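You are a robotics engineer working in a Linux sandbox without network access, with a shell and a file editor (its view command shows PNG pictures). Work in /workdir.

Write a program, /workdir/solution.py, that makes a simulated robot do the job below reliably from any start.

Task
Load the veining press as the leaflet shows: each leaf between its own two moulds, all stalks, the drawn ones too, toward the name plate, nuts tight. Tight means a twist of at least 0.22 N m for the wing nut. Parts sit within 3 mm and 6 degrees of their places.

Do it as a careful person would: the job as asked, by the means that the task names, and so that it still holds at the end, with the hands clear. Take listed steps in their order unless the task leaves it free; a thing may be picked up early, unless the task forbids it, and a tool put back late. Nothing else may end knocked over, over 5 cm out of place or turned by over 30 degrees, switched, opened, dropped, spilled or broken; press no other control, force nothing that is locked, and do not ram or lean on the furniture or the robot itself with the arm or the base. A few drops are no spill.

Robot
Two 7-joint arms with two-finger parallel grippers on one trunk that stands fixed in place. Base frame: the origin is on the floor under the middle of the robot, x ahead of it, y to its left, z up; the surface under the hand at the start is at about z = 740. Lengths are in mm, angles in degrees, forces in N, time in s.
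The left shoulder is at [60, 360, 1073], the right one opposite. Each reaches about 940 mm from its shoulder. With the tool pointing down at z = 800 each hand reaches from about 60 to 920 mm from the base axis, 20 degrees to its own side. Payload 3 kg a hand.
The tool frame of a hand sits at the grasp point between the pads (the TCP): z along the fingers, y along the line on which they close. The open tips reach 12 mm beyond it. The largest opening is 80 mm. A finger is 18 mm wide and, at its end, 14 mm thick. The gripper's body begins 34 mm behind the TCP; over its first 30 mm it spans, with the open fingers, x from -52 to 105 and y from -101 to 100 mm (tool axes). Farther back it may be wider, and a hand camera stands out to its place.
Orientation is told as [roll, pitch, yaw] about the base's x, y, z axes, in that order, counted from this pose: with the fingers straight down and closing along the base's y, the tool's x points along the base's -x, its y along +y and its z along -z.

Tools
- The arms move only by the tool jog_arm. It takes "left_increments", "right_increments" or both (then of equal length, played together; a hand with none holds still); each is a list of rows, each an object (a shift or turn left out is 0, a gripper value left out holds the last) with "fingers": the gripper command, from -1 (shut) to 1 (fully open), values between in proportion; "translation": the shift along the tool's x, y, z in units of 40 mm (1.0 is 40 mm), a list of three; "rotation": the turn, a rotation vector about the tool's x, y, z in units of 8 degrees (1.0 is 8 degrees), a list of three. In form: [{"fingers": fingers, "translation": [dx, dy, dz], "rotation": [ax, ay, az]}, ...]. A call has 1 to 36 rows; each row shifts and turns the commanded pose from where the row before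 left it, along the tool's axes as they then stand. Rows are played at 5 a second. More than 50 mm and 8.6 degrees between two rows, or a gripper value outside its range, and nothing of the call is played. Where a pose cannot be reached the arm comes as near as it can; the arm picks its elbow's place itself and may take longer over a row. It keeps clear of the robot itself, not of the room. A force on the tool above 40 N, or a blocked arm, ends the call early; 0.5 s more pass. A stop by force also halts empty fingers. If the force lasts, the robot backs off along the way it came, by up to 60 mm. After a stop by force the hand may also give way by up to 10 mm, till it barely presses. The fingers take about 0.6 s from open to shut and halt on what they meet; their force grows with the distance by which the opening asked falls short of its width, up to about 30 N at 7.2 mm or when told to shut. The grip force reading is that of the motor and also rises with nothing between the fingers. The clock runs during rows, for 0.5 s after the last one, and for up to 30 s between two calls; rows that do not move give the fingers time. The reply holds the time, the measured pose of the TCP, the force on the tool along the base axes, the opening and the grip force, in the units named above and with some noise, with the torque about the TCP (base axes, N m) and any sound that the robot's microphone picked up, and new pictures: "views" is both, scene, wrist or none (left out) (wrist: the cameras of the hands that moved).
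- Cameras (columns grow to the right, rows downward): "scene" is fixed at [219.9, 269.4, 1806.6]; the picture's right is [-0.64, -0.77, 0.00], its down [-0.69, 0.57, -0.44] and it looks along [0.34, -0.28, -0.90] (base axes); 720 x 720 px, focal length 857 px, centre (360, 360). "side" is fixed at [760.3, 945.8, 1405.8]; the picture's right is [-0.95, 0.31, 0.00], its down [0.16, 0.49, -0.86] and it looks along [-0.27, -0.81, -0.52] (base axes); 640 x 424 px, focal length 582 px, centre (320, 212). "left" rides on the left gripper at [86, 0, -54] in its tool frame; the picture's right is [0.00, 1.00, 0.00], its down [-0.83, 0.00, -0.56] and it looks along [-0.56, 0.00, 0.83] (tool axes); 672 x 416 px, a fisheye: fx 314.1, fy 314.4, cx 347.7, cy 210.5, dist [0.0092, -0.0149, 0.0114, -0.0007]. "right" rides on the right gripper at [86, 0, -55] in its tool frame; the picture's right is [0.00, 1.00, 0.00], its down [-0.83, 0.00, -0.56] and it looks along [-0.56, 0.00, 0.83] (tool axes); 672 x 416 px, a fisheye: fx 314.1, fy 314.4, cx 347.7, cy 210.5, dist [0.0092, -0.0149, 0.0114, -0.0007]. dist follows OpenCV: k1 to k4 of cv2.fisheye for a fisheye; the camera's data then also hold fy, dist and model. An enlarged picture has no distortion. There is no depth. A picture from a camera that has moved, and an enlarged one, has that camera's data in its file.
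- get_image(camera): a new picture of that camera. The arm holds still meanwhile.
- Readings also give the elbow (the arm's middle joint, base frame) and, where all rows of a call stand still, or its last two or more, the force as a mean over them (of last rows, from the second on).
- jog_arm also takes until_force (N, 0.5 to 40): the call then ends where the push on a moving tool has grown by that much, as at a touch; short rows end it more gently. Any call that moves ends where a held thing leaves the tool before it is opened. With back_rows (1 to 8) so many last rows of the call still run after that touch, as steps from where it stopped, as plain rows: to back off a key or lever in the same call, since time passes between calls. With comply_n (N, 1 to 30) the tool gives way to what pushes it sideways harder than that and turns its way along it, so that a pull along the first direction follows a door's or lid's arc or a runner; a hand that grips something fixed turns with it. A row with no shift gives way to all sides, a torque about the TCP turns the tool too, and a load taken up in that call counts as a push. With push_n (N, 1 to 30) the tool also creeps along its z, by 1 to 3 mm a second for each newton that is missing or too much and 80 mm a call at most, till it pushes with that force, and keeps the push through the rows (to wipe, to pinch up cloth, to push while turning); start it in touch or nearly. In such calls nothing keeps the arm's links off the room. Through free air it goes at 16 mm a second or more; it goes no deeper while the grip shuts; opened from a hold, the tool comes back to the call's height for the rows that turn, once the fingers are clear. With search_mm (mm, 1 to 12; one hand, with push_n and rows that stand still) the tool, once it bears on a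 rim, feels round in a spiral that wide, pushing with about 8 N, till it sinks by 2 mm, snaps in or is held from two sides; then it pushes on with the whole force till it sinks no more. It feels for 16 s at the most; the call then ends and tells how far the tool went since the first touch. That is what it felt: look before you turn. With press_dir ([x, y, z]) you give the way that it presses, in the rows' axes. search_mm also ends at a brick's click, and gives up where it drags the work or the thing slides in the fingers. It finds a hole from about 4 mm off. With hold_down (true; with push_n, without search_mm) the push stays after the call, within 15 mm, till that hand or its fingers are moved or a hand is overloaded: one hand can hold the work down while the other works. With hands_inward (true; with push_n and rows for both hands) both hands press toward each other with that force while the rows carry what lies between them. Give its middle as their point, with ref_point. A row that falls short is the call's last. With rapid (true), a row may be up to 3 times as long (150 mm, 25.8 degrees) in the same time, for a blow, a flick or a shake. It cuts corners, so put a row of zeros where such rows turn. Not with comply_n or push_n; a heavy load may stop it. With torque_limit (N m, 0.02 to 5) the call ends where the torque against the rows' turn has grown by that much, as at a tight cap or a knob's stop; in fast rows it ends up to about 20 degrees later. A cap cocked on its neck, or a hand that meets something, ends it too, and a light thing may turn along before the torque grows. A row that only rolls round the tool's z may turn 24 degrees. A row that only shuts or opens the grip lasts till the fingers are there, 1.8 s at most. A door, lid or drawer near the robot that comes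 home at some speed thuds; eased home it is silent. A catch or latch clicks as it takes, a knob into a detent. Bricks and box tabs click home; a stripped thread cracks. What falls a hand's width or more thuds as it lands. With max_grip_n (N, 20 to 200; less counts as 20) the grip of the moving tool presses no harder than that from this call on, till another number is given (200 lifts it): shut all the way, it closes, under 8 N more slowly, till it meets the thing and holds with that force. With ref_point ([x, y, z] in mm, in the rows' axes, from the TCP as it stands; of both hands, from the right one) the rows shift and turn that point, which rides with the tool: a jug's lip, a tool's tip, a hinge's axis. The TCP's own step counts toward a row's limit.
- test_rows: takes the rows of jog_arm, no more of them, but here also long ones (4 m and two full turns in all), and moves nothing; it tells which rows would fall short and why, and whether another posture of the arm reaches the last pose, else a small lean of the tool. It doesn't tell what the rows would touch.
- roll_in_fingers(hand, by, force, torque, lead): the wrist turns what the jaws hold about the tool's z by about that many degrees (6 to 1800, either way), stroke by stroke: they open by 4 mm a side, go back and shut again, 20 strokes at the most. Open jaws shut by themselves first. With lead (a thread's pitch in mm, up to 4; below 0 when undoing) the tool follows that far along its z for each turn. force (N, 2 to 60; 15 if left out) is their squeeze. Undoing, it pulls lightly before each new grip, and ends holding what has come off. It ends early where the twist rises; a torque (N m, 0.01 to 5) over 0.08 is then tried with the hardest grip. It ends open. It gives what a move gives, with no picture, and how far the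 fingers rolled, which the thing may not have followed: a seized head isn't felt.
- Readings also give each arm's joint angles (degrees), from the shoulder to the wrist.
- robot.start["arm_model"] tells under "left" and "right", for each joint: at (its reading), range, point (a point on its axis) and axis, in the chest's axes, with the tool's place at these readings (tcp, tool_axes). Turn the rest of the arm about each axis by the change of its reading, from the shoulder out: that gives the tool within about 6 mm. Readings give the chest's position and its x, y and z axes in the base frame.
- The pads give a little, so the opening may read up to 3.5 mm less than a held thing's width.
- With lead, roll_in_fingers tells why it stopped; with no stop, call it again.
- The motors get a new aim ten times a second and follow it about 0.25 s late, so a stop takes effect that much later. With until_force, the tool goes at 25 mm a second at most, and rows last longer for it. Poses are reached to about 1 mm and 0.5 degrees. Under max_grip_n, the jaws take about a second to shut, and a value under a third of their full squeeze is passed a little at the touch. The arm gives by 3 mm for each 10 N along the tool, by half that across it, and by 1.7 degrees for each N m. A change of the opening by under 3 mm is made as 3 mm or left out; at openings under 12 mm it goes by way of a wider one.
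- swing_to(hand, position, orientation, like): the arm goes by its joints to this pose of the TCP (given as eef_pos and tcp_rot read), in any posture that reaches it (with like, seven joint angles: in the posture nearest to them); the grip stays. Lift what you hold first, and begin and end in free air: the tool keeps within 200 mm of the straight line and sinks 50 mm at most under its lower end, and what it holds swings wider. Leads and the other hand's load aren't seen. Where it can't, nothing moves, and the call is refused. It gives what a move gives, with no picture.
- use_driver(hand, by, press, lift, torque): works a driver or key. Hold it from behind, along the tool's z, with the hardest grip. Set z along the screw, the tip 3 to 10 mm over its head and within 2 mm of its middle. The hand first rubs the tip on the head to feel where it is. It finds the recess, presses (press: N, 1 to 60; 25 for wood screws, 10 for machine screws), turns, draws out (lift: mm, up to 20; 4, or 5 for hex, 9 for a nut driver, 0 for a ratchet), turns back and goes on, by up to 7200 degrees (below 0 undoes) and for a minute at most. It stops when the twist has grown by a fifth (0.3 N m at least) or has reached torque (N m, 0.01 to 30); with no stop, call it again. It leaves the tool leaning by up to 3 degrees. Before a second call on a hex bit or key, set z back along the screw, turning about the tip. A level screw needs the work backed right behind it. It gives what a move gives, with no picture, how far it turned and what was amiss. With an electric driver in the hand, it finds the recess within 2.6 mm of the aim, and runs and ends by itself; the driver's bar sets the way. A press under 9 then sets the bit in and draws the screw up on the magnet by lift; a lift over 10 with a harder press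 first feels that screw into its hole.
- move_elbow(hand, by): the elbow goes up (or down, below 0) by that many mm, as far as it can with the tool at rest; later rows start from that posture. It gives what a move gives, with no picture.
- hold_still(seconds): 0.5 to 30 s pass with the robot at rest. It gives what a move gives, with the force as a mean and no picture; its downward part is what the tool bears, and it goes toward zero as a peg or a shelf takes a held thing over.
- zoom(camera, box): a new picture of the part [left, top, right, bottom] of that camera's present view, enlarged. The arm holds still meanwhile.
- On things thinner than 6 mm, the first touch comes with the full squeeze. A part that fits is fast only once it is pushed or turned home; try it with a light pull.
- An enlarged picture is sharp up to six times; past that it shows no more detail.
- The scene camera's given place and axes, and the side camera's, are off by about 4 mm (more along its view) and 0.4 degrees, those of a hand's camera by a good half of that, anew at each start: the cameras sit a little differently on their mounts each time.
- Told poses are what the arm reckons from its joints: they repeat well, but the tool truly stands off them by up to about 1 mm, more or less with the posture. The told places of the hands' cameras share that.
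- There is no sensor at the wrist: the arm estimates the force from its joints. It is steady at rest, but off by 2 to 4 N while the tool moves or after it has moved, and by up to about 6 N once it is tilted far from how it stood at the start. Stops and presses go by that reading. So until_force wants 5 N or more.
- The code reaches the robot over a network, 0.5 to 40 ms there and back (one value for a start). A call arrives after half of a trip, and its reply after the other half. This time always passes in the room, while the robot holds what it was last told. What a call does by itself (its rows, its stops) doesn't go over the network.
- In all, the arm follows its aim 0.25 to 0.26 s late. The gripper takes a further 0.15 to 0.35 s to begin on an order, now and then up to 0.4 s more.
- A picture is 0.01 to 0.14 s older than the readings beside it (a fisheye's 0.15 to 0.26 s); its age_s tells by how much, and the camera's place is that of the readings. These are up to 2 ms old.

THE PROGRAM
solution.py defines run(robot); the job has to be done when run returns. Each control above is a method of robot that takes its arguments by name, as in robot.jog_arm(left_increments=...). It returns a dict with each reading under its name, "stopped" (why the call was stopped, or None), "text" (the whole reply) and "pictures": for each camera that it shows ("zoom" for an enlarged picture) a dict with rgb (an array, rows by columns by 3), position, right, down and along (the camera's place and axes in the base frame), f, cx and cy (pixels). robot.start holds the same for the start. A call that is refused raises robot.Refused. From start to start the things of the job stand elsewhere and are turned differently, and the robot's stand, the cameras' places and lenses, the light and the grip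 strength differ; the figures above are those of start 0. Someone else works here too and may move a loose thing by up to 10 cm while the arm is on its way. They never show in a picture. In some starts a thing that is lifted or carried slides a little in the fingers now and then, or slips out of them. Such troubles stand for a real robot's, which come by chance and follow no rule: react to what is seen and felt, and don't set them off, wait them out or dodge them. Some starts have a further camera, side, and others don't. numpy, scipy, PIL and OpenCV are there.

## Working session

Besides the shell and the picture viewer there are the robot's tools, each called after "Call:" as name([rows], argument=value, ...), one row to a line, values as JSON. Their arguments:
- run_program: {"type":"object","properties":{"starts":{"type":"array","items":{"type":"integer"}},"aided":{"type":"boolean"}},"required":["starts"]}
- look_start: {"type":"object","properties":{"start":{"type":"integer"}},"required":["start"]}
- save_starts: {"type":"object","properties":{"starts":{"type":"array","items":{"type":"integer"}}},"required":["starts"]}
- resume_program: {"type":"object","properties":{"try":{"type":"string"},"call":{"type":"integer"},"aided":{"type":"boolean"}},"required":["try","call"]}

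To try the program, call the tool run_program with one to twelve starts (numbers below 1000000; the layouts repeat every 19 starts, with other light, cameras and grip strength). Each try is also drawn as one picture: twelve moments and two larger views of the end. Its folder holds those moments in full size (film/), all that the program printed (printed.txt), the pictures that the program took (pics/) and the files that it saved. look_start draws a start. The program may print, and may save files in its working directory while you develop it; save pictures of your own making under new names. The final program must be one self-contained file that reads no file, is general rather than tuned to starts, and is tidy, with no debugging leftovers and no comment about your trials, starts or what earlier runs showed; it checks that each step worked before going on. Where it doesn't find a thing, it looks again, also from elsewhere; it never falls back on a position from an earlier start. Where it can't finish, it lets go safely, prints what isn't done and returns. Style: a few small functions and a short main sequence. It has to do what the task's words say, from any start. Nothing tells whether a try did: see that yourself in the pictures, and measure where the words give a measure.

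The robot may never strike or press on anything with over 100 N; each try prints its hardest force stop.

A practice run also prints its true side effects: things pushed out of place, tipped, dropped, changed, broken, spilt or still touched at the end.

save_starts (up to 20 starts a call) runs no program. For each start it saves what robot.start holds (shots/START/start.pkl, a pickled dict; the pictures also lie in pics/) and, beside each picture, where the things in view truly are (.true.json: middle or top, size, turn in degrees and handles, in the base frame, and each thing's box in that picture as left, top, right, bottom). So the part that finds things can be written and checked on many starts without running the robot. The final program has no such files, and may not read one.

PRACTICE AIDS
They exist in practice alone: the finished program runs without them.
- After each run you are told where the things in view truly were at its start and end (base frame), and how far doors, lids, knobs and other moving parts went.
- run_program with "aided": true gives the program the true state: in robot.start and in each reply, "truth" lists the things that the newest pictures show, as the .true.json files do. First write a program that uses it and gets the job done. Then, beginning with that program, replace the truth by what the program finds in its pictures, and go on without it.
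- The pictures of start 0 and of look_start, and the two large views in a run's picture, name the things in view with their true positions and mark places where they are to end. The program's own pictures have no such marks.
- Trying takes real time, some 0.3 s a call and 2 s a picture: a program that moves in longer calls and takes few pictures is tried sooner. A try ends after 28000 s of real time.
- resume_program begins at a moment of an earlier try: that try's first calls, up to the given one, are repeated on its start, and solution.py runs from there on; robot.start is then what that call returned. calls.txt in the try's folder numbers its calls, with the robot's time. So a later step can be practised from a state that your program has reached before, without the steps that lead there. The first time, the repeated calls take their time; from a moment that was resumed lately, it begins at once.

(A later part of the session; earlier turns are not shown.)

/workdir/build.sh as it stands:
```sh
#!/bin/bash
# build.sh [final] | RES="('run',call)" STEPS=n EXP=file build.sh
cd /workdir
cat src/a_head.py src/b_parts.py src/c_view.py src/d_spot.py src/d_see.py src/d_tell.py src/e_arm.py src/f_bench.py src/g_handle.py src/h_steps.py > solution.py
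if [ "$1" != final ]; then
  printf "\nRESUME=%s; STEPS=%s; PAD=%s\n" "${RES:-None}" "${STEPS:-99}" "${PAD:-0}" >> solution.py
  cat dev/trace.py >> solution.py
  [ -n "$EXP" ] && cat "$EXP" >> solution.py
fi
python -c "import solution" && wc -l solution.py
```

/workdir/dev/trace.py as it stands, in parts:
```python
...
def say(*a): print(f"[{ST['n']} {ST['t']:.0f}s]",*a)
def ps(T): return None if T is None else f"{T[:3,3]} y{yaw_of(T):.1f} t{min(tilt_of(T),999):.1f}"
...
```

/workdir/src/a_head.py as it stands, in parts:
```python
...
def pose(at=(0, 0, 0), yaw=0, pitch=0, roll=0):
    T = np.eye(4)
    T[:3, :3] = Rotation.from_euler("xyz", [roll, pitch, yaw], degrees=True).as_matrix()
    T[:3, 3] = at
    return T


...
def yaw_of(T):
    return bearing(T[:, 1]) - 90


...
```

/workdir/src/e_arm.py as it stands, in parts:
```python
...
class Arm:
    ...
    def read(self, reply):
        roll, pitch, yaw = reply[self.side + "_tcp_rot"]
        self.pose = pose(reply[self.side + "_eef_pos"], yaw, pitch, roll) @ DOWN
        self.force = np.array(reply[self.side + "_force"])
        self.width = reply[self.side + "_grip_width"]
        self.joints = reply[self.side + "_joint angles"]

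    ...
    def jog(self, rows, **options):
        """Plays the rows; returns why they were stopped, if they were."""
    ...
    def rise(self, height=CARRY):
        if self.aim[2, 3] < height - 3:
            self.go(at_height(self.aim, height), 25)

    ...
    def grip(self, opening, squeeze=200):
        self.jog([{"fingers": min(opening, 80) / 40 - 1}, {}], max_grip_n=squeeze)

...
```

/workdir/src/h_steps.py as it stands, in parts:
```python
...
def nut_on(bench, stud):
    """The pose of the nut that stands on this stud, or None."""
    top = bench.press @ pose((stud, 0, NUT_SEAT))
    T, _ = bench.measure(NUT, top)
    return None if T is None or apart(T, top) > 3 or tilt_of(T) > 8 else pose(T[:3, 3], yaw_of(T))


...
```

```bash
cd /workdir; cat src/g_handle.py src/h_steps.py; cat dev/trace.py
```

```text
# ---------------------------------------------------------------- picking and placing

def grips_on(part, T):
    """The tool's poses for gripping the part at T, each with a cost."""
    leans = range(-15, 16, 5)
    if part is NUT:
        frame, yaws, leans = pose(carry(T, (0, 0, 16.5)), bearing(T[:, 0]) + 90), (0, 180), range(-55, 56, 5)
        on_pad = [(0, 2.5), (0, 5), (0, 7), (3, 6), (-3, 6), (0, 8.5), (3, 8), (-3, 8), (6, 7), (-6, 7), (7.5, 8), (-7.5, 8)]
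    elif part is WASHER:
        frame, yaws, leans = pose(carry(T, (0, 0, 1))), range(0, 360, 15), range(-35, 36, 5)
        on_pad = [(0, 8.5), (4, 8.5), (-4, 8.5), (0, 10), (0, 11.7)]
    elif part in LEAVES.values():
        frame, yaws, on_pad = T @ pose((0, -50, 0)), (-90,), [(0, 8), (0, 10), (4, 9), (-4, 9), (0, 11.7)]
    else:
        frame, yaws, on_pad = T @ pose((0, 0, 5)), (0, 180), [(-15, 9), (-10, 9), (-15, 10.5), (-18, 9)]
    return [(abs(lean) / 20 + 0.4 * rank, frame @ pose(yaw=yaw, pitch=lean) @ DOWN @ pose((-x, 0, -z)))
            for yaw in yaws for lean in leans for rank, (x, z) in enumerate(on_pad)]


def plan(bench, grips, T, goals, opening, most_lean=90):
    """The easiest arm, grip and goal for moving a thing from T, or None; after a setback it tries others."""
    clear, random = bench.clearance(), np.random.default_rng(bench.setbacks)
    options = []
    for (cost, grip), arm in product(grips, bench.arms):
        cost += arm.strain(grip) + 0.3 * (arm is not bench.arm) + min(bench.setbacks, 2) * random.random()
        if cost < 25:
            options += [(cost + extra + arm.strain(place), arm, grip, goal, place) for extra, goal in goals
                        for place in [goal @ inv(T) @ grip] if tilt_of(place @ DOWN) < most_lean]
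    failed = []
    for _, arm, grip, goal, place in sorted(options, key=lambda option: option[0]):
        if not any(arm is other and abs(tool - like).max() < 8 and abs(tool - like)[:3, :3].max() < 0.05
                   for other, like in failed for tool in (grip, place)) and clear(place, opening):
            there = [at_height(grip, CARRY), grip]
            if bench.use(arm).reaches(*there, there[0], at_height(place, CARRY), place):
                return arm, grip, goal
            failed.append((arm, place if arm.reaches(*there) else grip))
            if len(failed) > 20:
                break


def take(bench, part, T, grip):
    """Has a last look at the part, grips it and lifts it."""
    arm = bench.arm
    arm.grip(part.opening)
    arm.travel(raised(grip, 60))
    seen, share = fit([arm.look_at(part, T)], part, T, (3, 3, 1, 1, 1, 3), (3, 1.5, 0.8))
    if share < 0.45:
        raise Trouble(f"the {part.name} has been moved")
    grip = pose(seen[:3, 3], wrap(yaw_of(seen @ inv(T)))) @ pose(-T[:3, 3]) @ grip
    arm.go(raised(grip, 20))
    if arm.lower(grip) > 4:
        raise Trouble(f"the fingers are blocked beside the {part.name}")
    if part.span < 30 and T[2, 3] < TABLE + 11:       # a thin thing that lies flat: rest the tips beside it
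        arm.lower(raised(grip, -4), 5, 1)
    arm.grip(0, 20 if part.span < 30 else 200)
    arm.part, arm.hold = part, inv(arm.pose) @ seen
    arm.check_grip()
    bench.emptied.append((part, T))
    arm.go(raised(arm.aim, 20), 10)
    arm.rise()
    arm.check_grip()


def measure_hold(arm):
    arm.check_grip()
    held = arm.pose @ arm.hold
    view = arm.look_at(arm.part, held)
    T, share = fit([view], arm.part, held, (4, 4, 4, 6, 6, 6))
    if share < 0.5:
        raise Trouble(f"the {arm.part.name} has slipped in the fingers")
    arm.hold = inv(arm.pose) @ T


def release(arm):
    opening, arm.part = arm.part.opening, None
    arm.grip(opening)
    arm.go(raised(arm.aim, 15), 10)
    arm.rise()


def set_down(arm, goal):
    """Puts what the hand holds on the table."""
    place = goal @ inv(arm.hold)
    place = raised(place, max(0, TABLE + 0.8 - carry(place, np.vstack(fingers(arm.width)))[:, 2].min()))
    arm.travel(raised(place, 20))
    arm.lower(place, 6)
    release(arm)


def table_places(bench, part):
    """Poses on the bare table, with costs. A nut rights itself from a small tilt, or else lies with its wings to the robot."""
    places = []
    for at, yaw, roll in product(bench.free_spots(), range(0, 360, 30), (0, -15, 15, -28, 28, -116, 116) if part is NUT else (0,)):
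        T = pose(at, yaw, roll=roll)
        T = raised(T, TABLE + 1 - min(carry(T, part.corners)[:, 2].min(), TABLE if roll == 0 else np.inf))
        cost = abs(roll) / 20 if abs(roll) < 90 else 14 + 4 * T[0, 2]
        places += [(cost, T), (cost + 1, raised(T, 4))]
    return places


def pull(bench, part, T, by):
    """Draws a flat part toward the robot, with the finger tips behind it."""
    edge = T @ pose((0, abs(part.corners[:, 1]).max() + 5, part.top - 5.5), yaw=90)
    clear = bench.clearance()
    hooks = [(abs(lean - 20) / 10, edge @ pose(pitch=-lean) @ pose(yaw=spin) @ DOWN @ pose((-corner, 0, -12)))
             for lean in range(10, 36, 5) for spin, corner in ((0, 9), (180, -9))]
    choice = plan(bench, [hook for hook in hooks if clear(hook[1], 60)], T, [(0, T @ pose((0, -by - 3, 0)))], 60)
    if not choice:
        raise Trouble(f"the {part.name} is out of reach")
    arm, hook, goal = choice
    arm.grip(60)
    arm.travel(raised(hook, 20))
    if arm.lower(hook) > 2:
        raise Trouble(f"the fingers are blocked behind the {part.name}")
    arm.lower(goal @ inv(T) @ arm.aim, 20)
    arm.go(pose(3 * T[:3, 1] + (0, 0, 12)) @ arm.aim, 10)
    arm.rise()


def away_from_robot(T):
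    return T if T[0, 1] > 0 else T @ pose(yaw=180)


def make_room(bench, part, T):
    """Draws a plate off the leaflet until the hand fits over it, and first the cork block where that is in the way."""
    T, clear = away_from_robot(T), bench.clearance()
    for by in range(4, 100, 2):
        drawn = T @ pose((0, -by, 0))
        if any(clear(grip, part.opening) for _, grip in grips_on(part, drawn @ pose((0, 4, 0)))[::4]):
            break
    needed = carry(drawn, np.vstack([box((-69, 69), (-part.span / 2 - 3,), (0,)), box((-25, 25), (-part.span / 2 - 21,), (0,))]))
    if part is BAR:
        bench.survey()
        cork = away_from_robot(bench.find(CORK))
        x, y, _ = carry(inv(cork), needed).T
        overlap = 23 - y[(abs(x) < 112) & (y > -40)].min(initial=23)
        if overlap > 0:
            pull(bench, CORK, cork, min(overlap + 1, 40))
    pull(bench, part, T, by)
    return drawn


def board_points(bench, part, T):
    """Points on the nut boards, each with a peg for the nut and a rib for the washer."""
    shapes = [grid(np.linspace(-60, 60, 81), np.linspace(-18, 18, 25), 8.5).reshape(-1, 3),
              grid(np.linspace(-40, -32, 5), np.linspace(-17, 17, 18), 16).reshape(-1, 3),
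              *(ring(3.5, z, 25, 12) for z in (11, 14, 17))]
    for board in bench.boards:
        wrong_way = (carry(inv(board), T[:3, 3])[0] > 0) != (part is NUT)
        yield carry(board @ pose(yaw=180 * wrong_way), np.vstack(shapes))


def fetch(bench, part, T, seats, most_lean):
    """Lifts the part at T in a grip that suits one of its seats on the press; returns that seat."""
    for _ in range(5):
        clear = bench.clearance(board_points(bench, part, T))
        grips = [(cost, grip) for cost, grip in grips_on(part, T)
                 if clear(grip, part.opening) and clear(grip, part.span)]
        if not grips and part.span > 30 and part is not NUT:
            guess = make_room(bench, part, T)
        elif choice := plan(bench, grips, T, [(0, bench.press @ seat) for seat in seats], part.opening, most_lean):
            take(bench, part, T, choice[1])
            return inv(bench.press) @ choice[2]
        elif choice := plan(bench, grips, T, table_places(bench, part), part.opening):
            arm, grip, guess = choice
            take(bench, part, T, grip)
            measure_hold(arm)
            set_down(arm, guess)
            guess = at_height(guess, TABLE)
        else:
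            raise Trouble(f"the {part.name} is out of reach")
        moved, view = bench.measure(part, guess)
        if moved is None:
            raise Trouble(f"the {part.name} is not where it was put")
        T = read_mould(view, moved)[0] if part in MOULDS.values() else moved
    raise Trouble(f"no grip was found for the {part.name}")


def line_up(bench, seat):
    """Measures the press and the held part; returns the tool's pose that puts the part on the seat."""
    arm = bench.arm
    bench.measure_press(bench.press @ seat @ inv(arm.hold))
    measure_hold(arm)
    return bench.press @ seat @ inv(arm.hold)


def slide_on(bench, place, play):
    """Lowers the held part over the studs to within the play of its place, feeling round where it catches."""
    arm = bench.arm
    entry = bench.press[2, 3] + STUD_TOP - (place @ arm.hold)[2, 3]
    arm.travel(raised(place, entry + 14))
    for height in (entry + 4, entry + 3):
        arm.go(raised(place, height), 5)
    for _ in range(3):
        if arm.lower(at_height(arm.aim, place[2, 3]), step=3) > 1:
            arm.press_down([{}] * 3, 8, search_mm=4)
        if arm.pose[2, 3] < place[2, 3] + play:
            return arm.check_grip()
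    raise Trouble(f"the {arm.part.name} does not go onto the studs")


def let_go(bench):
    """Puts down whatever the hand still holds and raises the hand."""
    arm = bench.arm
    try:
        arm.jog([{}] * 3)
        if arm.part:
            arm.check_grip()
            arm.rise()
            held = arm.pose @ arm.hold
            lowest = min(carry(held, arm.part.corners)[:, 2].min(), held[2, 3])
            set_down(arm, pose(bench.free_spots()[0] + (0, 0, 1) - (*held[:2, 3], lowest)) @ held)
    except Trouble:
        arm.part = None
    arm.grip(arm.width + 12)
    arm.rise()


# ---------------------------------------------------------------- the steps

def seated(bench, part, seat):
    """Whether a look shows the part on that seat."""
    arm, goal = bench.arm, bench.press @ seat
    arm.grip(80)
    arm.face(goal, distance=120)
    model, enough = part if part in LEAVES.values() else top_face(part), 0.6
    if part is WASHER:                    # steel on steel: only the near side of its rim shows
        model, enough = Part(part.name, part.solids, part.colours), 0.2
    T, share = fit([arm.look_at(part, goal)], model, goal, (2, 2, 1, 1, 1, 3), (2.5, 1.5, 0.8))
    return share > enough and (abs(step_between(goal, T)) < (2.5, 2.5, 2.5, 4, 4, 4)).all()


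def stack_plate(bench, part, upper=False):
    """Puts a mould or the bar over the studs."""
    def wanted(view, T):
        if part is BAR:
            return T
        T, is_upper = read_mould(view, T)
        return T if is_upper == upper else None

    seat = pose((0, 0, bench.stack))
    if not (bench.setbacks and seated(bench, part, seat)):
        seats = [seat, seat @ pose(yaw=180)] if part is BAR else [seat]
        slide_on(bench, line_up(bench, fetch(bench, part, bench.find(part, wanted), seats, 16)), 4)
        release(bench.arm)
        if not seated(bench, part, seat):
            raise Trouble(f"the {part.name} is not seated")
    bench.stack += part.top


def lay_leaf(bench, part):
    """Lays a leaf in the hollow of the top mould."""
    seat = pose((0, 0, bench.stack - 2))
    T = bench.measure(part, bench.press @ seat)[0] if bench.setbacks else None
    if T is None or not seated(bench, part, seat):
        fetch(bench, part, bench.find(part) if T is None else T, [raised(seat, 1)], 16)
        place = line_up(bench, raised(seat, 1))
        bench.arm.travel(raised(place, 12))
        bench.arm.lower(place, 6)
        release(bench.arm)
        if not seated(bench, part, seat):
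            raise Trouble(f"the {part.name} does not lie in its hollow")


def put_washer(bench, stud):
    """Puts a washer over a stud, as far down as the fingers allow."""
    seat = pose((stud, 0, bench.stack))
    if not (bench.setbacks and seated(bench, WASHER, seat)):
        seats = [pose((stud, 0, STUD_TOP - 3.3), yaw) for yaw in range(0, 360, 30)]
        place = line_up(bench, fetch(bench, WASHER, bench.find(WASHER), seats, 36))
        room = carry(place, np.vstack(fingers(WASHER.span)))[:, 2].min() - (bench.press @ seat)[2, 3]
        slide_on(bench, raised(place, 1 - room), 2)
        release(bench.arm)
        if not seated(bench, WASHER, seat):
            raise Trouble("the washer is not on its stud")


def screwed(nut, angle):
    """The nut's pose after turning down by that angle."""
    return at_height(nut @ pose(yaw=-angle), max(nut[2, 3] - PITCH * angle / 360, TABLE + NUT_SEAT))


def start_nut(bench, stud):
    """Sets a nut on a stud and gives it a first long turn, pressing lightly; returns its pose."""
    seats = [pose((stud, 0, STUD_TOP - 2.5), yaw) for yaw in range(0, 360, 90)]
    seat = fetch(bench, NUT, bench.find(NUT), seats, 4)
    arm = bench.arm
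    seat = seat @ pose(yaw=135 - arm.sign * (arm.wrist(bench.press @ seat @ inv(arm.hold)) - WRIST_MIDDLE))
    slide_on(bench, line_up(bench, seat), 1.8)
    turn = step_between(inv(arm.hold), pose(yaw=-8) @ inv(arm.hold))
    arm.press_down([as_row(turn)] * 34, 5)
    nut = screwed(bench.press @ seat, 272)
    arm.go(raised(arm.aim, 5), 2)
    say('pull', arm.force, ps(arm.pose @ arm.hold), ps(nut))
    if arm.force[2] > -4:
        raise Trouble("the nut has not taken the thread")
    arm.go(nut @ inv(arm.hold), 2)
    arm.part = None
    return nut


def nut_on(bench, stud):
    """The pose of the nut that stands on this stud, or None."""
    top = bench.press @ pose((stud, 0, NUT_SEAT))
    T, _ = bench.measure(NUT, top)
    return None if T is None or apart(T, top) > 3 or tilt_of(T) > 8 else pose(T[:3, 3], yaw_of(T))


def run_down(arm, nut):
    """Turns the nut by the flats of its wings until they pry the fingers apart, which takes over 0.5 N m."""
    for _ in range(18):
        holds = [pose((0, 0, 23.5), yaw) @ DOWN for yaw in (0, 180)]
        hold = min(holds, key=lambda hold: abs(arm.sign * (arm.wrist(nut @ hold) - WRIST_MIDDLE) - 60))
        stroke = arm.sign * (arm.wrist(nut @ hold) - WRIST_MIDDLE) + 90
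        arm.grip(54)
        if arm.pose[2, 3] > nut[2, 3] + 30:
            arm.travel(nut @ hold)
        else:
            arm.go(nut @ hold)
        arm.grip(0)
        if not 2 < arm.width < 7:
            raise Trouble("the fingers miss the wings of the nut")
        count = 1 if nut[2, 3] > TABLE + NUT_SEAT + 2.2 else int(stroke / 18) + 1
        for _ in range(count):
            nut = screwed(nut, stroke / count)
            if arm.go(nut @ hold, torque_limit=0.8) or arm.width > 5.3:
                arm.grip(54)
                return arm.rise()
    raise Trouble("the nut does not get tight")


def fasten_nut(bench, stud):
    """Screws a nut onto the stud, unless one is there, and tightens it."""
    nut = nut_on(bench, stud) if stud in bench.nuts else None
    if nut is None:
        bench.nuts.discard(stud)
        nut = start_nut(bench, stud)
    elif nut[2, 3] > TABLE + NUT_SEAT + 1.7 and not bench.setbacks:
        raise Trouble("the nut is not down on its washer")
    bench.nuts.add(stud)
    run_down(bench.arm, nut)


def insist(bench, step, *details):
    """Does a step; after a setback it frees the hand, looks the table over again and starts the step anew."""
    for bench.setbacks in range(6):
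        try:
            return step(bench, *details)
        except Trouble as trouble:
            print(f"Setback: {trouble}")
            let_go(bench)
            bench.survey()
    raise Trouble("too many setbacks")


def run(robot):
    steps = [("measuring the press", get_ready)]
    for colour, mould in MOULDS.items():
        steps += [(f"lower {mould.name}", stack_plate, mould), (LEAVES[colour].name, lay_leaf, LEAVES[colour]),
                  (f"upper {mould.name}", stack_plate, mould, True)]
    steps += [(BAR.name, stack_plate, BAR), ("looking for the small parts", Bench.survey)]
    steps += [(WASHER.name, put_washer, stud) for stud in STUDS]
    steps += [(name, fasten_nut, stud) for name in (NUT.name, "last check of a nut") for stud in STUDS]
    bench = Bench(robot)
    try:
        bench.use(bench.arms[0])
        while steps:
            insist(bench, *steps[0][1:])
            steps.pop(0)
        bench.arm.park()
    except (Trouble, robot.Refused) as trouble:
        print(f"Stopped: {trouble}. Not done: {', '.join(step[0] for step in steps)}")


#TRACE
import pickle, time, traceback, os, functools, sys
np.set_printoptions(precision=1, suppress=True, linewidth=200)
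LOG=[]; STATES=[]; ST=dict(t=0,n=0,truth={},bench=None,dump=[],step=0)
_vinit=View.__init__
def _init(self,arm,pic):
    _vinit(self,arm,pic); p=dict(pic); p['rgb']=cv2.imencode('.jpg',pic['rgb'],[1,97])[1]; self.n=len(LOG)
    self.rec=dict(pic=p,side=arm.side,pose=arm.pose,width=arm.width,mount=arm.mount_error,table=arm.table_colour.copy(),fits=[],arm=None,call=ST['n']); LOG.append(self.rec)
View.__init__=_init
def say(*a): print(f"[{ST['n']} {ST['t']:.0f}s]",*a)
def ps(T): return None if T is None else f"{T[:3,3]} y{yaw_of(T):.1f} t{min(tilt_of(T),999):.1f}"
_fit=fit
def fit(views,part,guess,slack,reaches=(5,3,1.5,.8)):
    T,q=_fit(views,part,guess,slack,reaches)
    for v in views: v.rec['fits'].append((part.name,T,q,guess,(part.solids,part.rims,v.in_the_way))); v.rec['mount']=v.arm.mount_error
    if not ST.get('quiet'): say('  fit',part.name,'v%d'%views[0].n,'q%.2f'%q,ps(T),'d',step_between(guess,T))
    return T,q
def wrapf(name,show,quiet=False,owner=None):
    f=getattr(owner,name) if owner else globals()[name]
    @functools.wraps(f)
    def g(*a,**k):
        if quiet: ST['quiet']=True
        try: r=f(*a,**k)
        finally:
            if quiet: ST['quiet']=False
        s=show(r,*a,**k)
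        if s: say(name,s)
        return r
    setattr(owner,name,g) if owner else globals().__setitem__(name,g)
wrapf('calibrate',lambda r,b,arm:f"{arm.side} {len(r)} {np.round(step_between(np.eye(4),arm.mount_error),2).tolist()} {ps(b.press)}",True)
wrapf('get_ready',lambda r,b:f"press {ps(b.press)} foot {b.foot}")
wrapf('measure_boards',lambda r,b:str([ps(T) for T in b.boards]),True,Bench)
wrapf('measure',lambda r,b,p,g:f'{p.name} v{r[1].n} {ps(r[0])} q{max([f[2] for f in r[1].rec["fits"]] or [0]):.2f}',True,Bench)
wrapf('name_plate_seen',lambda r,*a:f"{r:.2f}")
wrapf('nut_pose',lambda r,v,n:f"v{v[0].n} q{r[1]:.2f} {ps(r[0])}",True)
wrapf('read_mould',lambda r,*a:f"upper {r[1]} {ps(r[0])}")
wrapf('plan',lambda r,b,g,T,goals,*a:f"{len(g)} grips: "+(f"{r[0].side} grip {ps(r[1]@DOWN)} w{r[0].wrist(r[1]):.0f} goal {ps(r[2])} w{r[0].wrist(r[2]@inv(T)@r[1]):.0f} lean {tilt_of(r[2]@inv(T)@r[1]@DOWN):.0f}" if r else 'none'))
wrapf('take',lambda r,b,p,*a:f"{p.name} w {b.arm.width}")
wrapf('pull',lambda r,b,p,T,by:f"{p.name} by {by:.0f}")
wrapf('lower',lambda r,arm,goal,*a,**k:f"touch {r:.1f} at {arm.pose[:3,3]} aim {goal[:3,3]}" if r else None,owner=Arm)
wrapf('candidates',lambda r,b,p:f"{p.name} {[T[:2,3].astype(int).tolist() for T in r]}",owner=Bench)
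wrapf('press_down',lambda r,arm,*a,**k:f'{k} to {arm.pose[:3,3]} w{arm.width}',owner=Arm)
wrapf('park',lambda r,arm:f'{arm.side} twisted {arm.joints}' if abs(arm.joints[2])>60 else None,owner=Arm)
wrapf('jog',lambda r,arm,*a,**k:r[:150] if r and 'as much as was asked' not in r and 'it sank and' not in r else None,owner=Arm)
wrapf('run_down',lambda r,arm,n:f"from {ps(n)} strokes {ST['dump']}"+str(ST['dump'].clear() or ''))
_go=Arm.go
def go(self,goal,step=40,**k):
    r=_go(self,goal,step,**k)
    if 'torque_limit' in k: ST['dump'].append((self.width,ST['last'][self.side+'_ft_torque'][2]))
    m=step_between(goal,self.pose)
    if not r and (norm(m[:3])>3.5 or norm(m[3:])>2): say('  short',self.side,m,ps(goal@DOWN))
    return r
Arm.go=go
def plain(x,b):
    if isinstance(x,Part): return ('PART',x.name)
    if isinstance(x,Arm): return ('ARM',b.arms.index(x))
    if isinstance(x,View): return ('VIEW',b.arms.index(x.arm),x.rec['pic'],x.in_the_way)
    if isinstance(x,(list,tuple)): return type(x)(plain(y,b) for y in x)
    return x
def unplain(x,b):
    if isinstance(x,tuple) and x and isinstance(x[0],str):
        if x[0]=='PART': return {p.name:p for p in [BASE,BAR,CORK,BOARD,WASHER,NUT,*MOULDS.values(),*LEAVES.values()]}[x[1]]
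        if x[0]=='ARM': return b.arms[x[1]]
        if x[0]=='VIEW':
            v=View(b.arms[x[1]],{**x[2],'rgb':cv2.imdecode(x[2]['rgb'],1)}); v.in_the_way=x[3]; return v
    if isinstance(x,(list,tuple)): return type(x)(unplain(y,b) for y in x)
    return x
def checkpoint(b):
    import copy
    arms=[{k:copy.deepcopy(plain(v,b)) for k,v in vars(a).items() if k!='robot'} for a in b.arms]
    for a in arms: a['lens']['rgb']=np.zeros(a['lens']['rgb'].shape[:2]+(0,))
    STATES.append(dict(n=ST['n'],step=ST['step'],arms=arms,bench={k:(copy.copy(v) if isinstance(v,(set,dict)) else plain(v,b)) for k,v in vars(b).items() if k!='arms'}))
_binit=Bench.__init__
def binit(b,robot):
    if not RESUME: return _binit(b,robot)
    S=[s for s in pickle.load(open(f'/workdir/runs/{RESUME[0]}/views.pkl','rb'))['states'] if s['n']<=RESUME[1]][-1]
    b.arms=[Arm.__new__(Arm) for _ in range(2)]
    for a,d in zip(b.arms,S['arms']): vars(a).update({k:unplain(v,b) for k,v in d.items()}); a.robot=robot; a.joints=robot.start[a.side+'_joint angles']
    vars(b).update({k:unplain(v,b) for k,v in S['bench'].items()})
    if 'bare' in vars(b): b.room=2*cv2.distanceTransform(np.pad(b.bare,1).astype(np.uint8),cv2.DIST_L2,5)[1:-1,1:-1]; b.boards=[]; del b.bare
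    ST['n']=RESUME[1]; ST['skip']=S['step']; b.use=lambda arm:None
    if S['n']!=RESUME[1]:
        for a in b.arms: a.read(robot.start); a.aim=a.pose
Bench.__init__=binit
_insist=insist
def insist(bench,step,*d):
    vars(bench).pop('use',None)
    if ST['step']>=ST.get('skip',0):
        if ST['step']>=ST.get('skip',0)+STEPS: raise SystemExit
        say('=====',ST['step'],step.__name__,*[getattr(x,'name',x) for x in d]); ST['bench']=bench; checkpoint(bench)
        if 'experiment' in globals(): experiment(bench); raise SystemExit
        _insist(bench,step,*d)
    ST['step']+=1
class Proxy:
    def __init__(s,r): s.r=r
    def __getattr__(s,n):
        f=getattr(s.r,n)
        if n in('start','Refused'): return f
        def g(**k):
            d=f(**k); ST['n']+=1; ST['t']=d.get('time',ST['t']); ST['last']=d
            if 'sound' in d['text'] or 'heard' in d['text']: say('SOUND',[l[:100] for l in d['text'].split('\n') if 'sound' in l or 'heard' in l])
            return d
        return g
_run=run
def run(robot):
    t0=time.time()
    try: _run(Proxy(robot))
    except SystemExit: pass
    except Exception: traceback.print_exc(file=sys.stdout)
    pickle.dump(dict(views=LOG,states=STATES),open('views.pkl','wb'))
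    print(('.'*100+'\n')*PAD+'END real %.0f s'%(time.time()-t0))
```

```bash
cd /workdir; cat src/c_view.py src/d_spot.py src/d_see.py src/d_tell.py
```

```text
# ---------------------------------------------------------------- pictures

def camera_pose(picture):
    T = np.eye(4)
    T[:3] = np.transpose([picture[k] for k in ("right", "down", "along", "position")])
    return T


class View:
    """An enlarged picture of a hand camera."""

    def __init__(self, arm, picture):
        self.arm, self.told = arm, camera_pose(picture)
        self.focal, self.centre = picture["f"], np.array([picture["cx"], picture["cy"]]) - 0.5
        r, g, b = np.moveaxis(np.log(picture["rgb"].astype(np.float32) + 12), -1, 0)
        self.image = cv2.GaussianBlur(np.dstack([r - g, g - b, (r + g + b) / 5]), (0, 0), 1)
        self.in_the_way = [carry(arm.pose, finger) for finger in fingers(arm.width)]

    @property
    def camera(self):
        return self.told @ self.arm.mount_error

    def project(self, points):
        v = carry(inv(self.camera), points)
        return self.centre + self.focal * v[..., :2] / np.maximum(v[..., 2:], 1)

    def sample(self, pixels):
        """Redness, yellowness and brightness at these pixels; NaN outside the picture."""
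        return cv2.remap(self.image, pixels.astype(np.float32), None, cv2.INTER_LINEAR, borderValue=[np.nan] * 3)

    def colour(self, points):
        return self.sample(self.project(points)) - self.arm.table_colour


# ---------------------------------------------------------------- finding by colour

def likeness(views, points, colour):
    """How much the pictures show that colour at these points, from 0 to 1; the sharpest counts most."""
    *tint, spread = TINTS[colour]
    total, weight = 0, 1e-9
    for view in views:
        seen = view.colour(points)[..., :2]
        saturation = np.clip(seen @ tint / (norm(tint) ** 2 + 1e-9), 0.72, 1.15)
        off = norm(seen - saturation[..., None] * tint, axis=2)
        sharpness = np.isfinite(off) * (view.focal / norm(points - view.camera[:3, 3], axis=2)) ** 4
        total = total + sharpness * np.nan_to_num(np.clip(1.3 * (1 - off / spread), 0, 1))
        weight = weight + sharpness
    return total / weight


def template(corners):
    """A filter for the mean inside these corners less the mean around them."""
    half = int(abs(corners).max()) + 5
    inside = np.zeros((2 * half + 1,) * 2, np.uint8)
    cv2.fillConvexPoly(inside, np.int32(16 * (corners[hull_of(corners)] + half)), 1, shift=4)
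    around = cv2.dilate(inside, cv2.getStructuringElement(cv2.MORPH_ELLIPSE, (7, 7))) - inside
    return inside / inside.sum() - around / around.sum()


def spot(views, part, area, level, allowed=True):
    """The poses at which the area shows the part's shape and colours best, with their scores."""
    cell, yaws = area[0, 1, 0] - area[0, 0, 0], np.arange(0, 360 if "stalk" in part.colours else 180, 5)
    scores = np.zeros((len(yaws), *area.shape[:2]), np.float32)
    for solid, colour in zip(part.solids, part.colours):
        seen = likeness(views, area * [1, 1, 0] + [0, 0, level + solid[:, 2].max()], colour).astype(np.float32)
        for score, yaw in zip(scores, yaws):
            shape = template(carry(pose(yaw=yaw), solid)[:, :2] / cell) / len(part.colours)
            score += cv2.filter2D(seen, -1, shape, borderType=cv2.BORDER_CONSTANT)
    best, found = scores.max(0) * allowed, []
    for _ in range(8):
        peak = np.unravel_index(best.argmax(), best.shape)
        found.append((best[peak], pose((*area[peak][:2], level), yaws[scores[:, peak[0], peak[1]].argmax()])))
        size = np.maximum(np.ptp(part.corners, axis=0)[:2], 40)
        best[(abs(carry(inv(found[-1][1]), area)[..., :2]) < 0.9 * size).all(2)] = -1
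    return found


def leaflet_foot(views):
    """The middle of the leaflet's lower edge: the nearest long step from table to paper."""
    paper = cv2.blur(likeness(views, AREA, "steel"), (5, 211), borderType=cv2.BORDER_CONSTANT)
    step = np.roll(paper, -2, 1) - np.roll(paper, 3, 1)
    step[:, :3] = step[:, -2:] = 0
    step[:, (step.max(0) > 0.65 * step.max()).argmax() + 6:] = 0
    if step.max() < 0.25:
        raise Trouble("the leaflet was not found")
    return AREA[np.unravel_index(step.argmax(), step.shape)]

# ---------------------------------------------------------------- measuring by edges

def hull_of(pixels):
    return cv2.convexHull(pixels.astype(np.float32), returnPoints=False)[:, 0]


def covered(pixels, corners, margin):
    """Which pixels lie in the convex hull of the corners, grown by the margin."""
    a = corners[hull_of(corners)]
    side = np.roll(a, -1, 0) - a
    outward = side[:, ::-1] * [1, -1] / (norm(side, axis=1, keepdims=True) + 1e-9)
    return (pixels @ outward.T - (a * outward).sum(1)).max(1) < margin


def outline(view, part, T):
    """Points on the part's visible edges and the edges' directions, in the part's frame."""
    seen = [view.project(carry(T, solid)) for solid in part.solids]
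    hiding = [view.project(solid) for solid in view.in_the_way]
    loops = [(solid[hull_of(s)], [o for o in seen if o is not s]) for solid, s in zip(part.solids, seen)]
    spacing = np.ptp(part.corners, axis=0).max() / 60
    eye = carry(inv(T), view.camera[:3, 3])[2]
    found = []
    for loop, others in loops + [(rim, []) for rim in part.rims if (eye > rim[0, 2]) == (rim[0, 2] > 0)]:
        sides = zip(loop, np.roll(loop, -1, 0) - loop)
        edge = np.array([[*(a + side * (k + 0.5) / count), *(side / norm(side))] for a, side in sides
                         for count in [int(norm(side) / spacing) + 1] for k in range(count)])
        pixels = view.project(carry(T, edge[:, :3]))
        keep = covered(pixels, box((0, view.image.shape[1]), (0, view.image.shape[0]), (0,))[:, :2], -6)
        for corners in others + hiding:
            keep &= ~covered(pixels, corners, 4)
        found.append(edge[keep])
    return np.hsplit(np.vstack(found), 2)


def match_edges(view, part, T, reach):
    """For each point of the outline the strongest edge within reach: where, across what, how strong."""
    points, along = outline(view, part, T)
    if len(points) < 12:
        raise Trouble(f"the {part.name} is out of view")
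    pixels = view.project(carry(T, points))
    tangent = view.project(carry(T, points + 0.1 * along)) - pixels
    across = tangent[:, ::-1] * [1, -1] / (norm(tangent, axis=1, keepdims=True) + 1e-9)
    scale = view.focal / carry(inv(view.camera) @ T, points)[:, 2:]
    offsets = np.linspace(-reach, reach, 41)
    probes = pixels[:, None] + (across * scale)[:, None] * offsets[:, None]
    contrast = np.nan_to_num(norm(view.sample(probes + across[:, None]) - view.sample(probes - across[:, None]), axis=2))
    weighed = (np.minimum(contrast, 0.15) + 0.3 * contrast) * np.exp(-0.5 * (offsets / reach) ** 2)
    best, row = weighed.argmax(1), np.arange(len(points))
    near = abs(offsets - offsets[best, None]) * scale < 3
    weight = (contrast * near) ** 4 + 1e-12 * near
    shift = (weight * offsets).sum(1) / weight.sum(1)
    return points, pixels + across * scale * shift[:, None], across / scale, contrast[row, best]


def misses(view, T, matches):
    points, pixels, across, _ = matches
    return ((view.project(carry(T, points)) - pixels) * across).sum(1)


def adjust(residuals, x, slack, tolerance):
    """Least squares that heeds outliers little and expects x to stay within the slack."""
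    for _ in range(4):
        r = residuals(x)
        slopes = np.transpose([(residuals(x + 1e-3 * e) - r) / 1e-3 for e in np.eye(len(x))])
        weighed = slopes.T * 20 / (len(r) + 20) / (tolerance ** 2 + r ** 2)
        x = x - np.linalg.solve(weighed @ slopes + np.diag(1 / np.square(slack)), weighed @ r + x / np.square(slack))
    return x


def best_fit(fits):
    return max(fits, key=lambda found: found[1])


def fit(views, part, guess, slack, reaches=(5, 3, 1.5, 0.8)):
    """Moves the model onto the pictures' edges; returns its pose and the share of its outline that fits."""
    x = np.zeros(6)
    for reach in reaches:
        found = [match_edges(view, part, guess @ nudge(x), reach) for view in views]
        strong = np.concatenate([m[3] for m in found]) > EDGE

        def residuals(x):
            return np.concatenate([misses(view, guess @ nudge(x), m) for view, m in zip(views, found)])[strong]

        x = adjust(residuals, x, slack, 0.3 * reach)
    return guess @ nudge(x), np.sum(abs(residuals(x)) < 0.45) / len(strong)


# ---------------------------------------------------------------- telling things apart

def line_darkness(view, T, starts, ends):
    """How much darker than their surroundings these lines on a mould's top are."""
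    starts, ends = np.array(starts, float), np.array(ends, float)
    across = (ends - starts)[:, ::-1] * [1, -1] / norm(ends - starts, axis=1, keepdims=True)
    flat = np.linspace(starts, ends, 9)[:, None] + np.linspace(-2.5, 2.5, 15)[:, None, None] * across
    points = carry(T, np.insert(flat, 2, 10, axis=3)).reshape(9, -1, 3)
    profile = view.colour(points)[..., 2].mean(0).reshape(15, -1)
    return np.mean(np.minimum(profile[:3].max(0), profile[-3:].max(0)) - profile[3:-3].min(0))


def read_mould(view, T):
    """The mould's pose with its stalk toward -y, and whether it is the upper one, which has the stalk drawn."""
    roots = np.repeat([(0, y) for y in (-15.7, -8.6, -1.7, 5.2)], 2, axis=0)
    tips = [np.tile([(-spread, 8), (spread, 8)], (4, 1)) for spread in range(5, 19)]
    ways = [T, T @ pose(yaw=180)]
    stalks = np.array([line_darkness(view, way, [(0, -23.5)], [(0, -27)]) for way in ways])
    veins = np.array([max(line_darkness(view, way, roots + 0.3 * t, roots + 0.85 * t) for t in tips) for way in ways])
    marks = stalks + veins
    if not abs(marks[0] - marks[1]) > 0.04:
        raise Trouble("the drawing on a mould cannot be read")
    return ways[marks.argmax()], stalks.max() > 0.16


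def name_plate_seen(views, base):
    """How much the middle of the base's -y side differs from its ends; a middling value if it wasn't seen."""
    facing = [view for view in views if carry(inv(base), view.camera[:3, 3])[1] < -80]
    middle, ends = (carry(base, grid(np.r_[xs, -xs], (-45,), 0) + [[(0, 0, z)] for z in (5, 7, 11, 13)])
                    for xs in (np.arange(2, 45, 3), np.arange(60, 80, 2)))
    contrasts = [norm(np.median(view.colour(middle), (0, 1)) - np.median(view.colour(ends), (0, 1))) for view in facing]
    contrasts = [contrast for contrast in contrasts if contrast >= 0]
    return np.median(contrasts) if contrasts else 0.09


def nut_pose(views, near):
    """The pose of a nut that may lie any way up, and the share of its outline that fits."""
    space = near + box(np.arange(-36, 37, 1.5), np.arange(-36, 37, 1.5), np.arange(-15, 24, 1.5)).reshape(49, -1, 3)
    solid = np.min([likeness([view], space, "brass") for view in views], 0) > 0.4
    if solid.sum() < 100:
        return None, 0
    body = np.vstack([0.85 * piece[::len(piece) // 14] + 0.15 * piece.mean(0) for piece in NUT.solids]) - (0, 0, 10)
    random = np.random.default_rng(0)
    turns, places = Rotation.random(6000, random_state=0), np.tile(space[solid].mean(0), (6000, 1))
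    best = []
    for spread in (1, 0.7, 0.5, 0.3):
        points = places[:, None] + np.einsum("tij,pj->tpi", turns.as_matrix(), body)
        order = np.argsort(-sum(likeness([view], points, "brass").mean(1) for view in views))
        best += [np.block([[turns[k].as_matrix(), places[k][:, None]], [0, 0, 0, 1]]) for k in order[:3]]
        kept = np.repeat(order[:300], 20)
        turns = Rotation.from_rotvec(random.normal(0, 0.15 * spread, (6000, 3))) * turns[kept]
        places = places[kept] + random.normal(0, 2 * spread, (6000, 3))
    return best_fit(fit(views, NUT, T @ pose((0, 0, -10)), (9, 9, 9, 40, 40, 40), (3, 2, 1.2, 0.8)) for T in best)
```

```bash
cd /workdir; cut -c1-220 runs/030_start6/printed.txt | grep -v '  fit' | head -120; ls runs/030_start6 runs/030_start6/film
```

```text
[552 0s] ===== 13 put_washer 52.0
[552 0s] candidates washer [[776, -78], [794, 72]]
[564 778s] measure washer v6 [765.7 -84.5 756.6] y0.0 t0.2 q1.00
[565 778s] plan 323 grips: right grip [765.7 -84.5 766.1] y15.0 t0.0 w6 goal [529.3 159.4 835. ] y79.2 t0.0 w-46 lean 0
[576 796s] take washer w 20.4
[589 810s] lower touch 4.7 at [527.9 160.2 847.8] aim [528.4 160.3 843.1]
[590 828s] press_down {'search_mm': 4} to [528.4 158.7 842. ] w19.7
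[592 831s]   short right [ 3.7 -2.8  4.9 -0.   0.  -0. ] [528.4 158.7 857. ] y-265.7 t0.3
[597 837s] ===== 14 fasten_nut -52.0
[597 837s] candidates wing nut [[762, 294], [766, -146]]
[614 861s] nut_pose v13 q1.00 [761.5 293.9 747.5] y-88.7 t0.1
[614 861s] measure wing nut v13 [761.5 293.9 747.5] y-88.7 t0.1 q1.00
[615 861s] plan 250 grips: left grip [761.5 293.9 766.5] y1.3 t0.0 w7 goal [562.8  61.1 836.1] y-160.7 t0.0 w-40 lean 0
[626 878s] take wing nut w 38.9
[640 900s] press_down {} to [562.4  60.9 854.9] w38.9
[641 902s]   short left [-0.1 -0.1  5.  -0.1 -0.   0.1] [562.4  60.9 859.9] y-212.5 t0.6
[641 902s] pull [  1.2  -0.5 -10.9] [562.6  61.4 835.5] y57.2 t0.1 [562.6  60.8 836. ] y57.2 t0.0
Setback: the fingers miss the wings of the nut
[664 939s] candidates nut board [[760, 320], [706, 138], [736, 32], [758, -120], [740, 184]]
[680 963s] measure_boards ['[761.3 318.9 739.9] y-268.7 t0.0', '[ 766.1 -120.4  739.8] y-269.9 t0.0']
[692 981s] nut_pose v28 q0.97 [562.8  60.7 835. ] y55.2 t0.2
[692 981s] measure wing nut v28 [562.8  60.7 835. ] y55.2 t0.2 q0.97
Setback: the fingers miss the wings of the nut
[723 1045s] candidates nut board [[760, 320], [706, 138], [760, -118], [716, 30], [740, 182]]
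[736 1066s] measure_boards ['[761.3 319.1 739.9] y-268.7 t0.0', '[ 766.1 -120.4  739.8] y-270.0 t0.0']
[748 1084s] nut_pose v38 q0.96 [562.5  60.7 833.7] y-164.6 t0.1
[748 1084s] measure wing nut v38 [562.5  60.7 833.7] y-164.6 t0.1 q0.96
[769 1130s]   short left [-1.2 -0.3  4.6  0.1  0.2 -0.2] [562.5  60.7 855.9] y14.2 t0.0
Setback: the fingers miss the wings of the nut
[789 1158s] candidates nut board [[760, 318], [760, -118], [716, 36], [706, 144], [740, 182]]
[799 1178s] measure_boards ['[761.3 319.  739.9] y-268.7 t0.0', '[ 766.  -120.5  739.8] y-270.0 t0.0']
[811 1197s] nut_pose v47 q0.96 [562.6  60.8 832.5] y-165.8 t0.1
[811 1197s] measure wing nut v47 [562.6  60.8 832.5] y-165.8 t0.1 q0.96
[841 1253s]   short left [-6.2  8.7  4.5 -0.6 -0.1 -0.7] [562.6  60.8 854.8] y14.2 t0.0
Setback: the fingers miss the wings of the nut
[861 1281s] candidates nut board [[760, 320], [706, 140], [714, 32], [758, -120], [740, 184]]
[877 1307s] measure_boards ['[761.4 318.9 739.9] y-268.6 t0.0', '[ 766.2 -120.6  739.8] y-270.0 t0.0']
[889 1326s] nut_pose v58 q0.95 [561.9  62.7 831. ] y8.4 t0.3
[889 1326s] measure wing nut v58 [561.9  62.7 831. ] y8.4 t0.3 q0.95
[905 1358s]   short left [-2.7  0.2 -3.   0.2 -0.3  0.5] [561.9  62.7 854.5] y14.4 t0.0
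[907 1361s]   short left [-2.2  3.2 -3.2  0.1 -0.5 -0.3] [561.9  62.7 854.5] y-2.0 t0.0
[908 1362s]   short left [-0.8  4.8 -3.1 -0.1 -0.3 -0.7] [561.9  62.7 854.5] y-18.4 t0.0
[909 1364s] jog stopped in row 4 (left hand): the held thing left the tool; the commanded pose is now the measured one
[911 1367s] run_down from [561.9  62.7 831. ] y8.4 t0.0 strokes [(2.9, 0.12), (2.7, 0.01), (2.9, -0.09), (2.9, 0.09), (2.9, -0.04), (2.9, -0.02), (2.9, 0.02), (2.9, 0.06), (2.9, 0.08), (2.9, 0.1), (2.9, 0.05), (2.9, -0.1
[911 1367s] ===== 15 fasten_nut 52.0
[911 1367s] candidates wing nut [[766, -146]]
[928 1392s] nut_pose v61 q1.00 [ 765.9 -145.3  747.4] y-90.0 t0.1
[928 1392s] measure wing nut v61 [ 765.9 -145.3  747.4] y-90.0 t0.1 q1.00
[929 1392s] plan 243 grips: right grip [ 765.9 -145.3  766.4] y0.0 t0.0 w17 goal [528.5 159.  836.9] y19.1 t0.0 w-61 lean 0
[940 1409s] take wing nut w 38.9
[962 1438s] lower touch -0.4 at [539.4 159.6 855.6] aim [539.9 159.5 856. ]
[963 1445s] press_down {} to [540.  159.7 854.5] w38.9
[964 1447s]   short right [-0.   0.   5.   0.  -0.  -0.1] [540.  159.7 859.5] y-49.9 t0.3
[964 1447s] pull [-5.7  0.4 -5.6] [539.5 160.4 835. ] y-140.3 t0.2 [540.7 160.1 835.5] y-140.4 t0.0
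[969 1464s] jog stopped in row 21 (right hand): the held thing left the tool; the commanded pose is now the measured one
[971 1467s] run_down from [540.7 160.1 835.5] y-140.4 t0.0 strokes [(0.0, -0.04)]
[971 1467s] ===== 16 fasten_nut -52.0
[983 1486s] nut_pose v71 q0.95 [563.8  58.5 830.4] y-5.8 t0.4
[983 1486s] measure wing nut v71 [563.8  58.5 830.4] y-5.8 t0.4 q0.95
[988 1495s] jog stopped in row 4 (left hand): the torque grew by the amount asked; the commanded pose is now the measured one
[990 1498s] run_down from [563.8  58.5 830.4] y-5.8 t0.0 strokes [(4.6, 0.66)]
[990 1498s] ===== 17 fasten_nut 52.0
[1000 1510s] nut_pose v74 q0.96 [540.3 159.8 834.5] y-104.8 t0.2
[1000 1510s] measure wing nut v74 [540.3 159.8 834.5] y-104.8 t0.2 q0.96
Setback: the nut is not down on its washer
[1018 1534s] candidates nut board [[766, -120], [760, 320], [706, 138], [716, 30], [740, 182]]
[1026 1547s] measure_boards ['[ 766.2 -120.6  739.9] y-270.0 t0.0', '[761.5 318.8 740. ] y-268.7 t0.0']
[1036 1559s] nut_pose v83 q0.98 [540.2 159.9 834.6] y-104.8 t0.2
[1036 1559s] measure wing nut v83 [540.2 159.9 834.6] y-104.8 t0.2 q0.98
Setback: the fingers miss the wings of the nut
[1067 1624s] candidates nut board [[766, -120], [760, 318], [708, 138], [718, 30], [742, 182]]
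[1075 1638s] measure_boards ['[ 766.1 -120.6  739.8] y-270.0 t0.0', '[761.3 319.2 740. ] y-268.7 t0.0']
[1085 1650s] nut_pose v92 q0.96 [540.2 159.7 832.9] y22.1 t0.1
[1085 1650s] measure wing nut v92 [540.2 159.7 832.9] y22.1 t0.1 q0.96
[1129 1732s]   short left [-4.9  3.2 -0.1 -0.1  0.  -0.3] [540.2 159.7 854.6] y22.4 t0.0
[1131 1735s]   short left [-3.7  0.9 -1.   0.2 -0.3 -0.3] [540.2 159.7 854.5] y6.0 t0.0
[1143 1758s]   short left [-6.9  5.2  4.2 -0.1 -0.3  0.2] [540.2 159.7 854.5] y22.4 t0.0
Setback: the fingers miss the wings of the nut
[1163 1786s] candidates nut board [[760, 320], [770, -120], [706, 140], [714, 32], [740, 184]]
[1173 1806s] measure_boards ['[761.2 318.9 739.9] y-268.7 t0.0', '[ 766.3 -120.4  739.9] y-269.7 t0.0']
[1185 1825s] nut_pose v101 q0.97 [536.5 166.2 830.8] y-141.2 t0.2
[1185 1825s] measure wing nut v101 [536.5 166.2 830.8] y-141.2 t0.2 q0.97
[1185 1825s] candidates wing nut [[606, 116]]
[1200 1846s] nut_pose v104 q0.00 None
[1200 1846s] measure wing nut v104 None q0.00
Setback: no wing nut was found
[1219 1871s] candidates nut board [[766, -120], [760, 320], [706, 138], [716, 30], [740, 182]]
[1227 1885s] measure_boards ['[ 766.  -120.4  739.8] y-270.0 t0.0', '[761.3 318.9 740. ] y-268.7 t0.0']
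[1227 1885s] candidates wing nut []
Setback: no wing nut was found
[1245 1911s] candidates nut board [[766, -120], [760, 318], [716, 36], [706, 144], [740, 182]]
[1253 1925s] measure_boards ['[ 765.9 -120.5  739.9] y-270.0 t0.0', '[761.3 318.9 739.9] y-268.7 t0.0']
[1253 1925s] candidates wing nut []
Setback: no wing nut was found
[1271 1950s] candidates nut board [[760, 320], [768, -120], [706, 138], [736, 32], [740, 184]]
[1281 1967s] measure_boards ['[761.2 318.9 739.9] y-268.7 t0.0', '[ 766.  -120.3  739.9] y-269.9 t0.0']
Stopped: too many setbacks. Not done: last check of a nut
END real 1610 s
runs/030_start6:
calls.txt
film
film.png
pics
printed.txt
solution.py
views.pkl

runs/030_start6/film:
00_664s.png
01_740s.png
02_828s.png
03_920s.png
04_1021s.png
05_1134s.png
06_1194s.png
07_1325s.png
08_1470s.png
09_1634s.png
10_1812s.png
11_1967s.png
```

```bash
cd /workdir; grep -n 'run_down from' runs/030_start6/printed.txt | cut -c1-1200; sed -n 640,665p runs/030_start6/calls.txt | cut -c1-260; ls dev; ls runs
```

```text
53:[911 1367s] run_down from [561.9  62.7 831. ] y8.4 t0.0 strokes [(2.9, 0.12), (2.7, 0.01), (2.9, -0.09), (2.9, 0.09), (2.9, -0.04), (2.9, -0.02), (2.9, 0.02), (2.9, 0.06), (2.9, 0.08), (2.9, 0.1), (2.9, 0.05), (2.9, -0.15), (2.9, -0.06), (2.9, -0.12), (2.9, 0.01), (2.9, -0.15), (2.9, -0.02), (2.9, 0.05), (2.9, -0.11), (2.9, 0.01), (2.9, 0.03), (2.9, -0.01), (2.9, 0.08), (2.9, -0.02), (2.9, 0.03), (2.9, -0.03), (2.7, -0.06), (2.7, -0.14), (2.7, -0.01), (2.7, 0.0), (2.7, -0.07), (2.7, -0.11), (2.7, 0.03), (2.7, -0.05), (2.7, 0.03), (2.9, 0.03), (2.9, 0.06), (2.9, 0.01), (2.9, -0.02), (2.9, 0.01), (2.9, 0.28), (2.9, 0.15), (2.9, 0.24), (3.1, 0.25), (3.1, 0.39), (3.4, 0.16), (3.4, 0.25), (0.0, 0.06)]
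71:[971 1467s] run_down from [540.7 160.1 835.5] y-140.4 t0.0 strokes [(0.0, -0.04)]
76:[990 1498s] run_down from [563.8  58.5 830.4] y-5.8 t0.0 strokes [(4.6, 0.66)]
640 900.2 s jog_arm
641 901.8 s jog_arm
642 902.9 s jog_arm
643 905.0 s jog_arm
644 912.8 s jog_arm
645 914.5 s jog_arm
646 915.6 s jog_arm
647 916.8 s jog_arm
648 917.9 s jog_arm
649 919.6 s jog_arm
650 922.7 s jog_arm
651 923.9 s hold_still
652 923.9 s zoom
653 926.0 s jog_arm
654 927.1 s hold_still
655 927.2 s zoom
656 929.3 s jog_arm
657 931.5 s swing_to
658 932.4 s jog_arm
659 934.8 s jog_arm
660 935.9 s hold_still
661 935.9 s zoom
662 938.0 s jog_arm
663 939.1 s hold_still
664 939.2 s zoom
665 942.2 s jog_arm
base.py
c1.py
c2.py
c3.py
cal2.pkl
cals.pkl
collect.py
collect2.py
core.py
exp1.py
g1.py
lay.py
mont.py
off.py
pm.py
q.py
q2.py
q3.py
show.py
t_cal.py
t_close.py
t_col.py
t_col2.py
t_lay.py
t_map.py
t_nut.py
t_shape.py
t_spot.py
t_tell.py
t_tell2.py
trace.py
vm.py
002_start0
003_start0
003_start1
003_start17
003_start3
003_start7
003_start9
004_start0
005_start0
005_start11
005_start5
006_start0
007_start0
008_start0
009_start0
010_start0
011_start0
012_start0
013_start0
014_start0
015_start0
016_start0
017_start0
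018_start0
019_start20
020_start21
020_start22
020_start25
020_start26
020_start27
020_start28
020_start30
020_start32
020_start33
020_start34
020_start36
020_start38
021_start21
021_start22
022_start2
023_start2
023_start3
023_start6
024_start6
025_start6
026_start6
027_start6
028_start6
029_start6
030_start6
```

```bash
cd /workdir; cat > dev/exp1.py <<'EOF'

def experiment(bench):
    arm = bench.arm = bench.arms[0]
    def tz():
        r = arm.robot.hold_still(seconds=0.6); arm.read(r)
        return r['left_ft_torque'][2]
    def roll(a,n): return [{"rotation":[0,0,a/n/8]}]*n
    def st(): return f"tz {tz():.2f} F {arm.force} w {arm.width} p {arm.pose[:3,3]} y{yaw_of(arm.pose):.1f} q7 {arm.joints[6]}"
    say('start',st())
    done=False
    for k in range(14):
        arm.grip(50)
        say(k,'open',st())
        if done: break
        arm.jog(roll(-180,8)+[{"translation":[0,0,0.625/40]},{}])
        arm.grip(0)
        say(k,'shut',st())
        n=1 if k<5 else 6
        for j in range(n):
            s=arm.jog(roll(180/n,9 if n==1 else 3)+[{}],torque_limit=0.6)
            t=st(); say('   ',j,t)
            if s or arm.width<36 or abs(float(t.split()[1]))>0.62: done=True; break
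    arm.aim=arm.pose
    arm.rise()
    say(ps(nut_on(bench,-52)))
EOF
RES="('030_start6',640)" EXP=dev/exp1.py PAD=0 ./build.sh
```

```text
1292 solution.py
```

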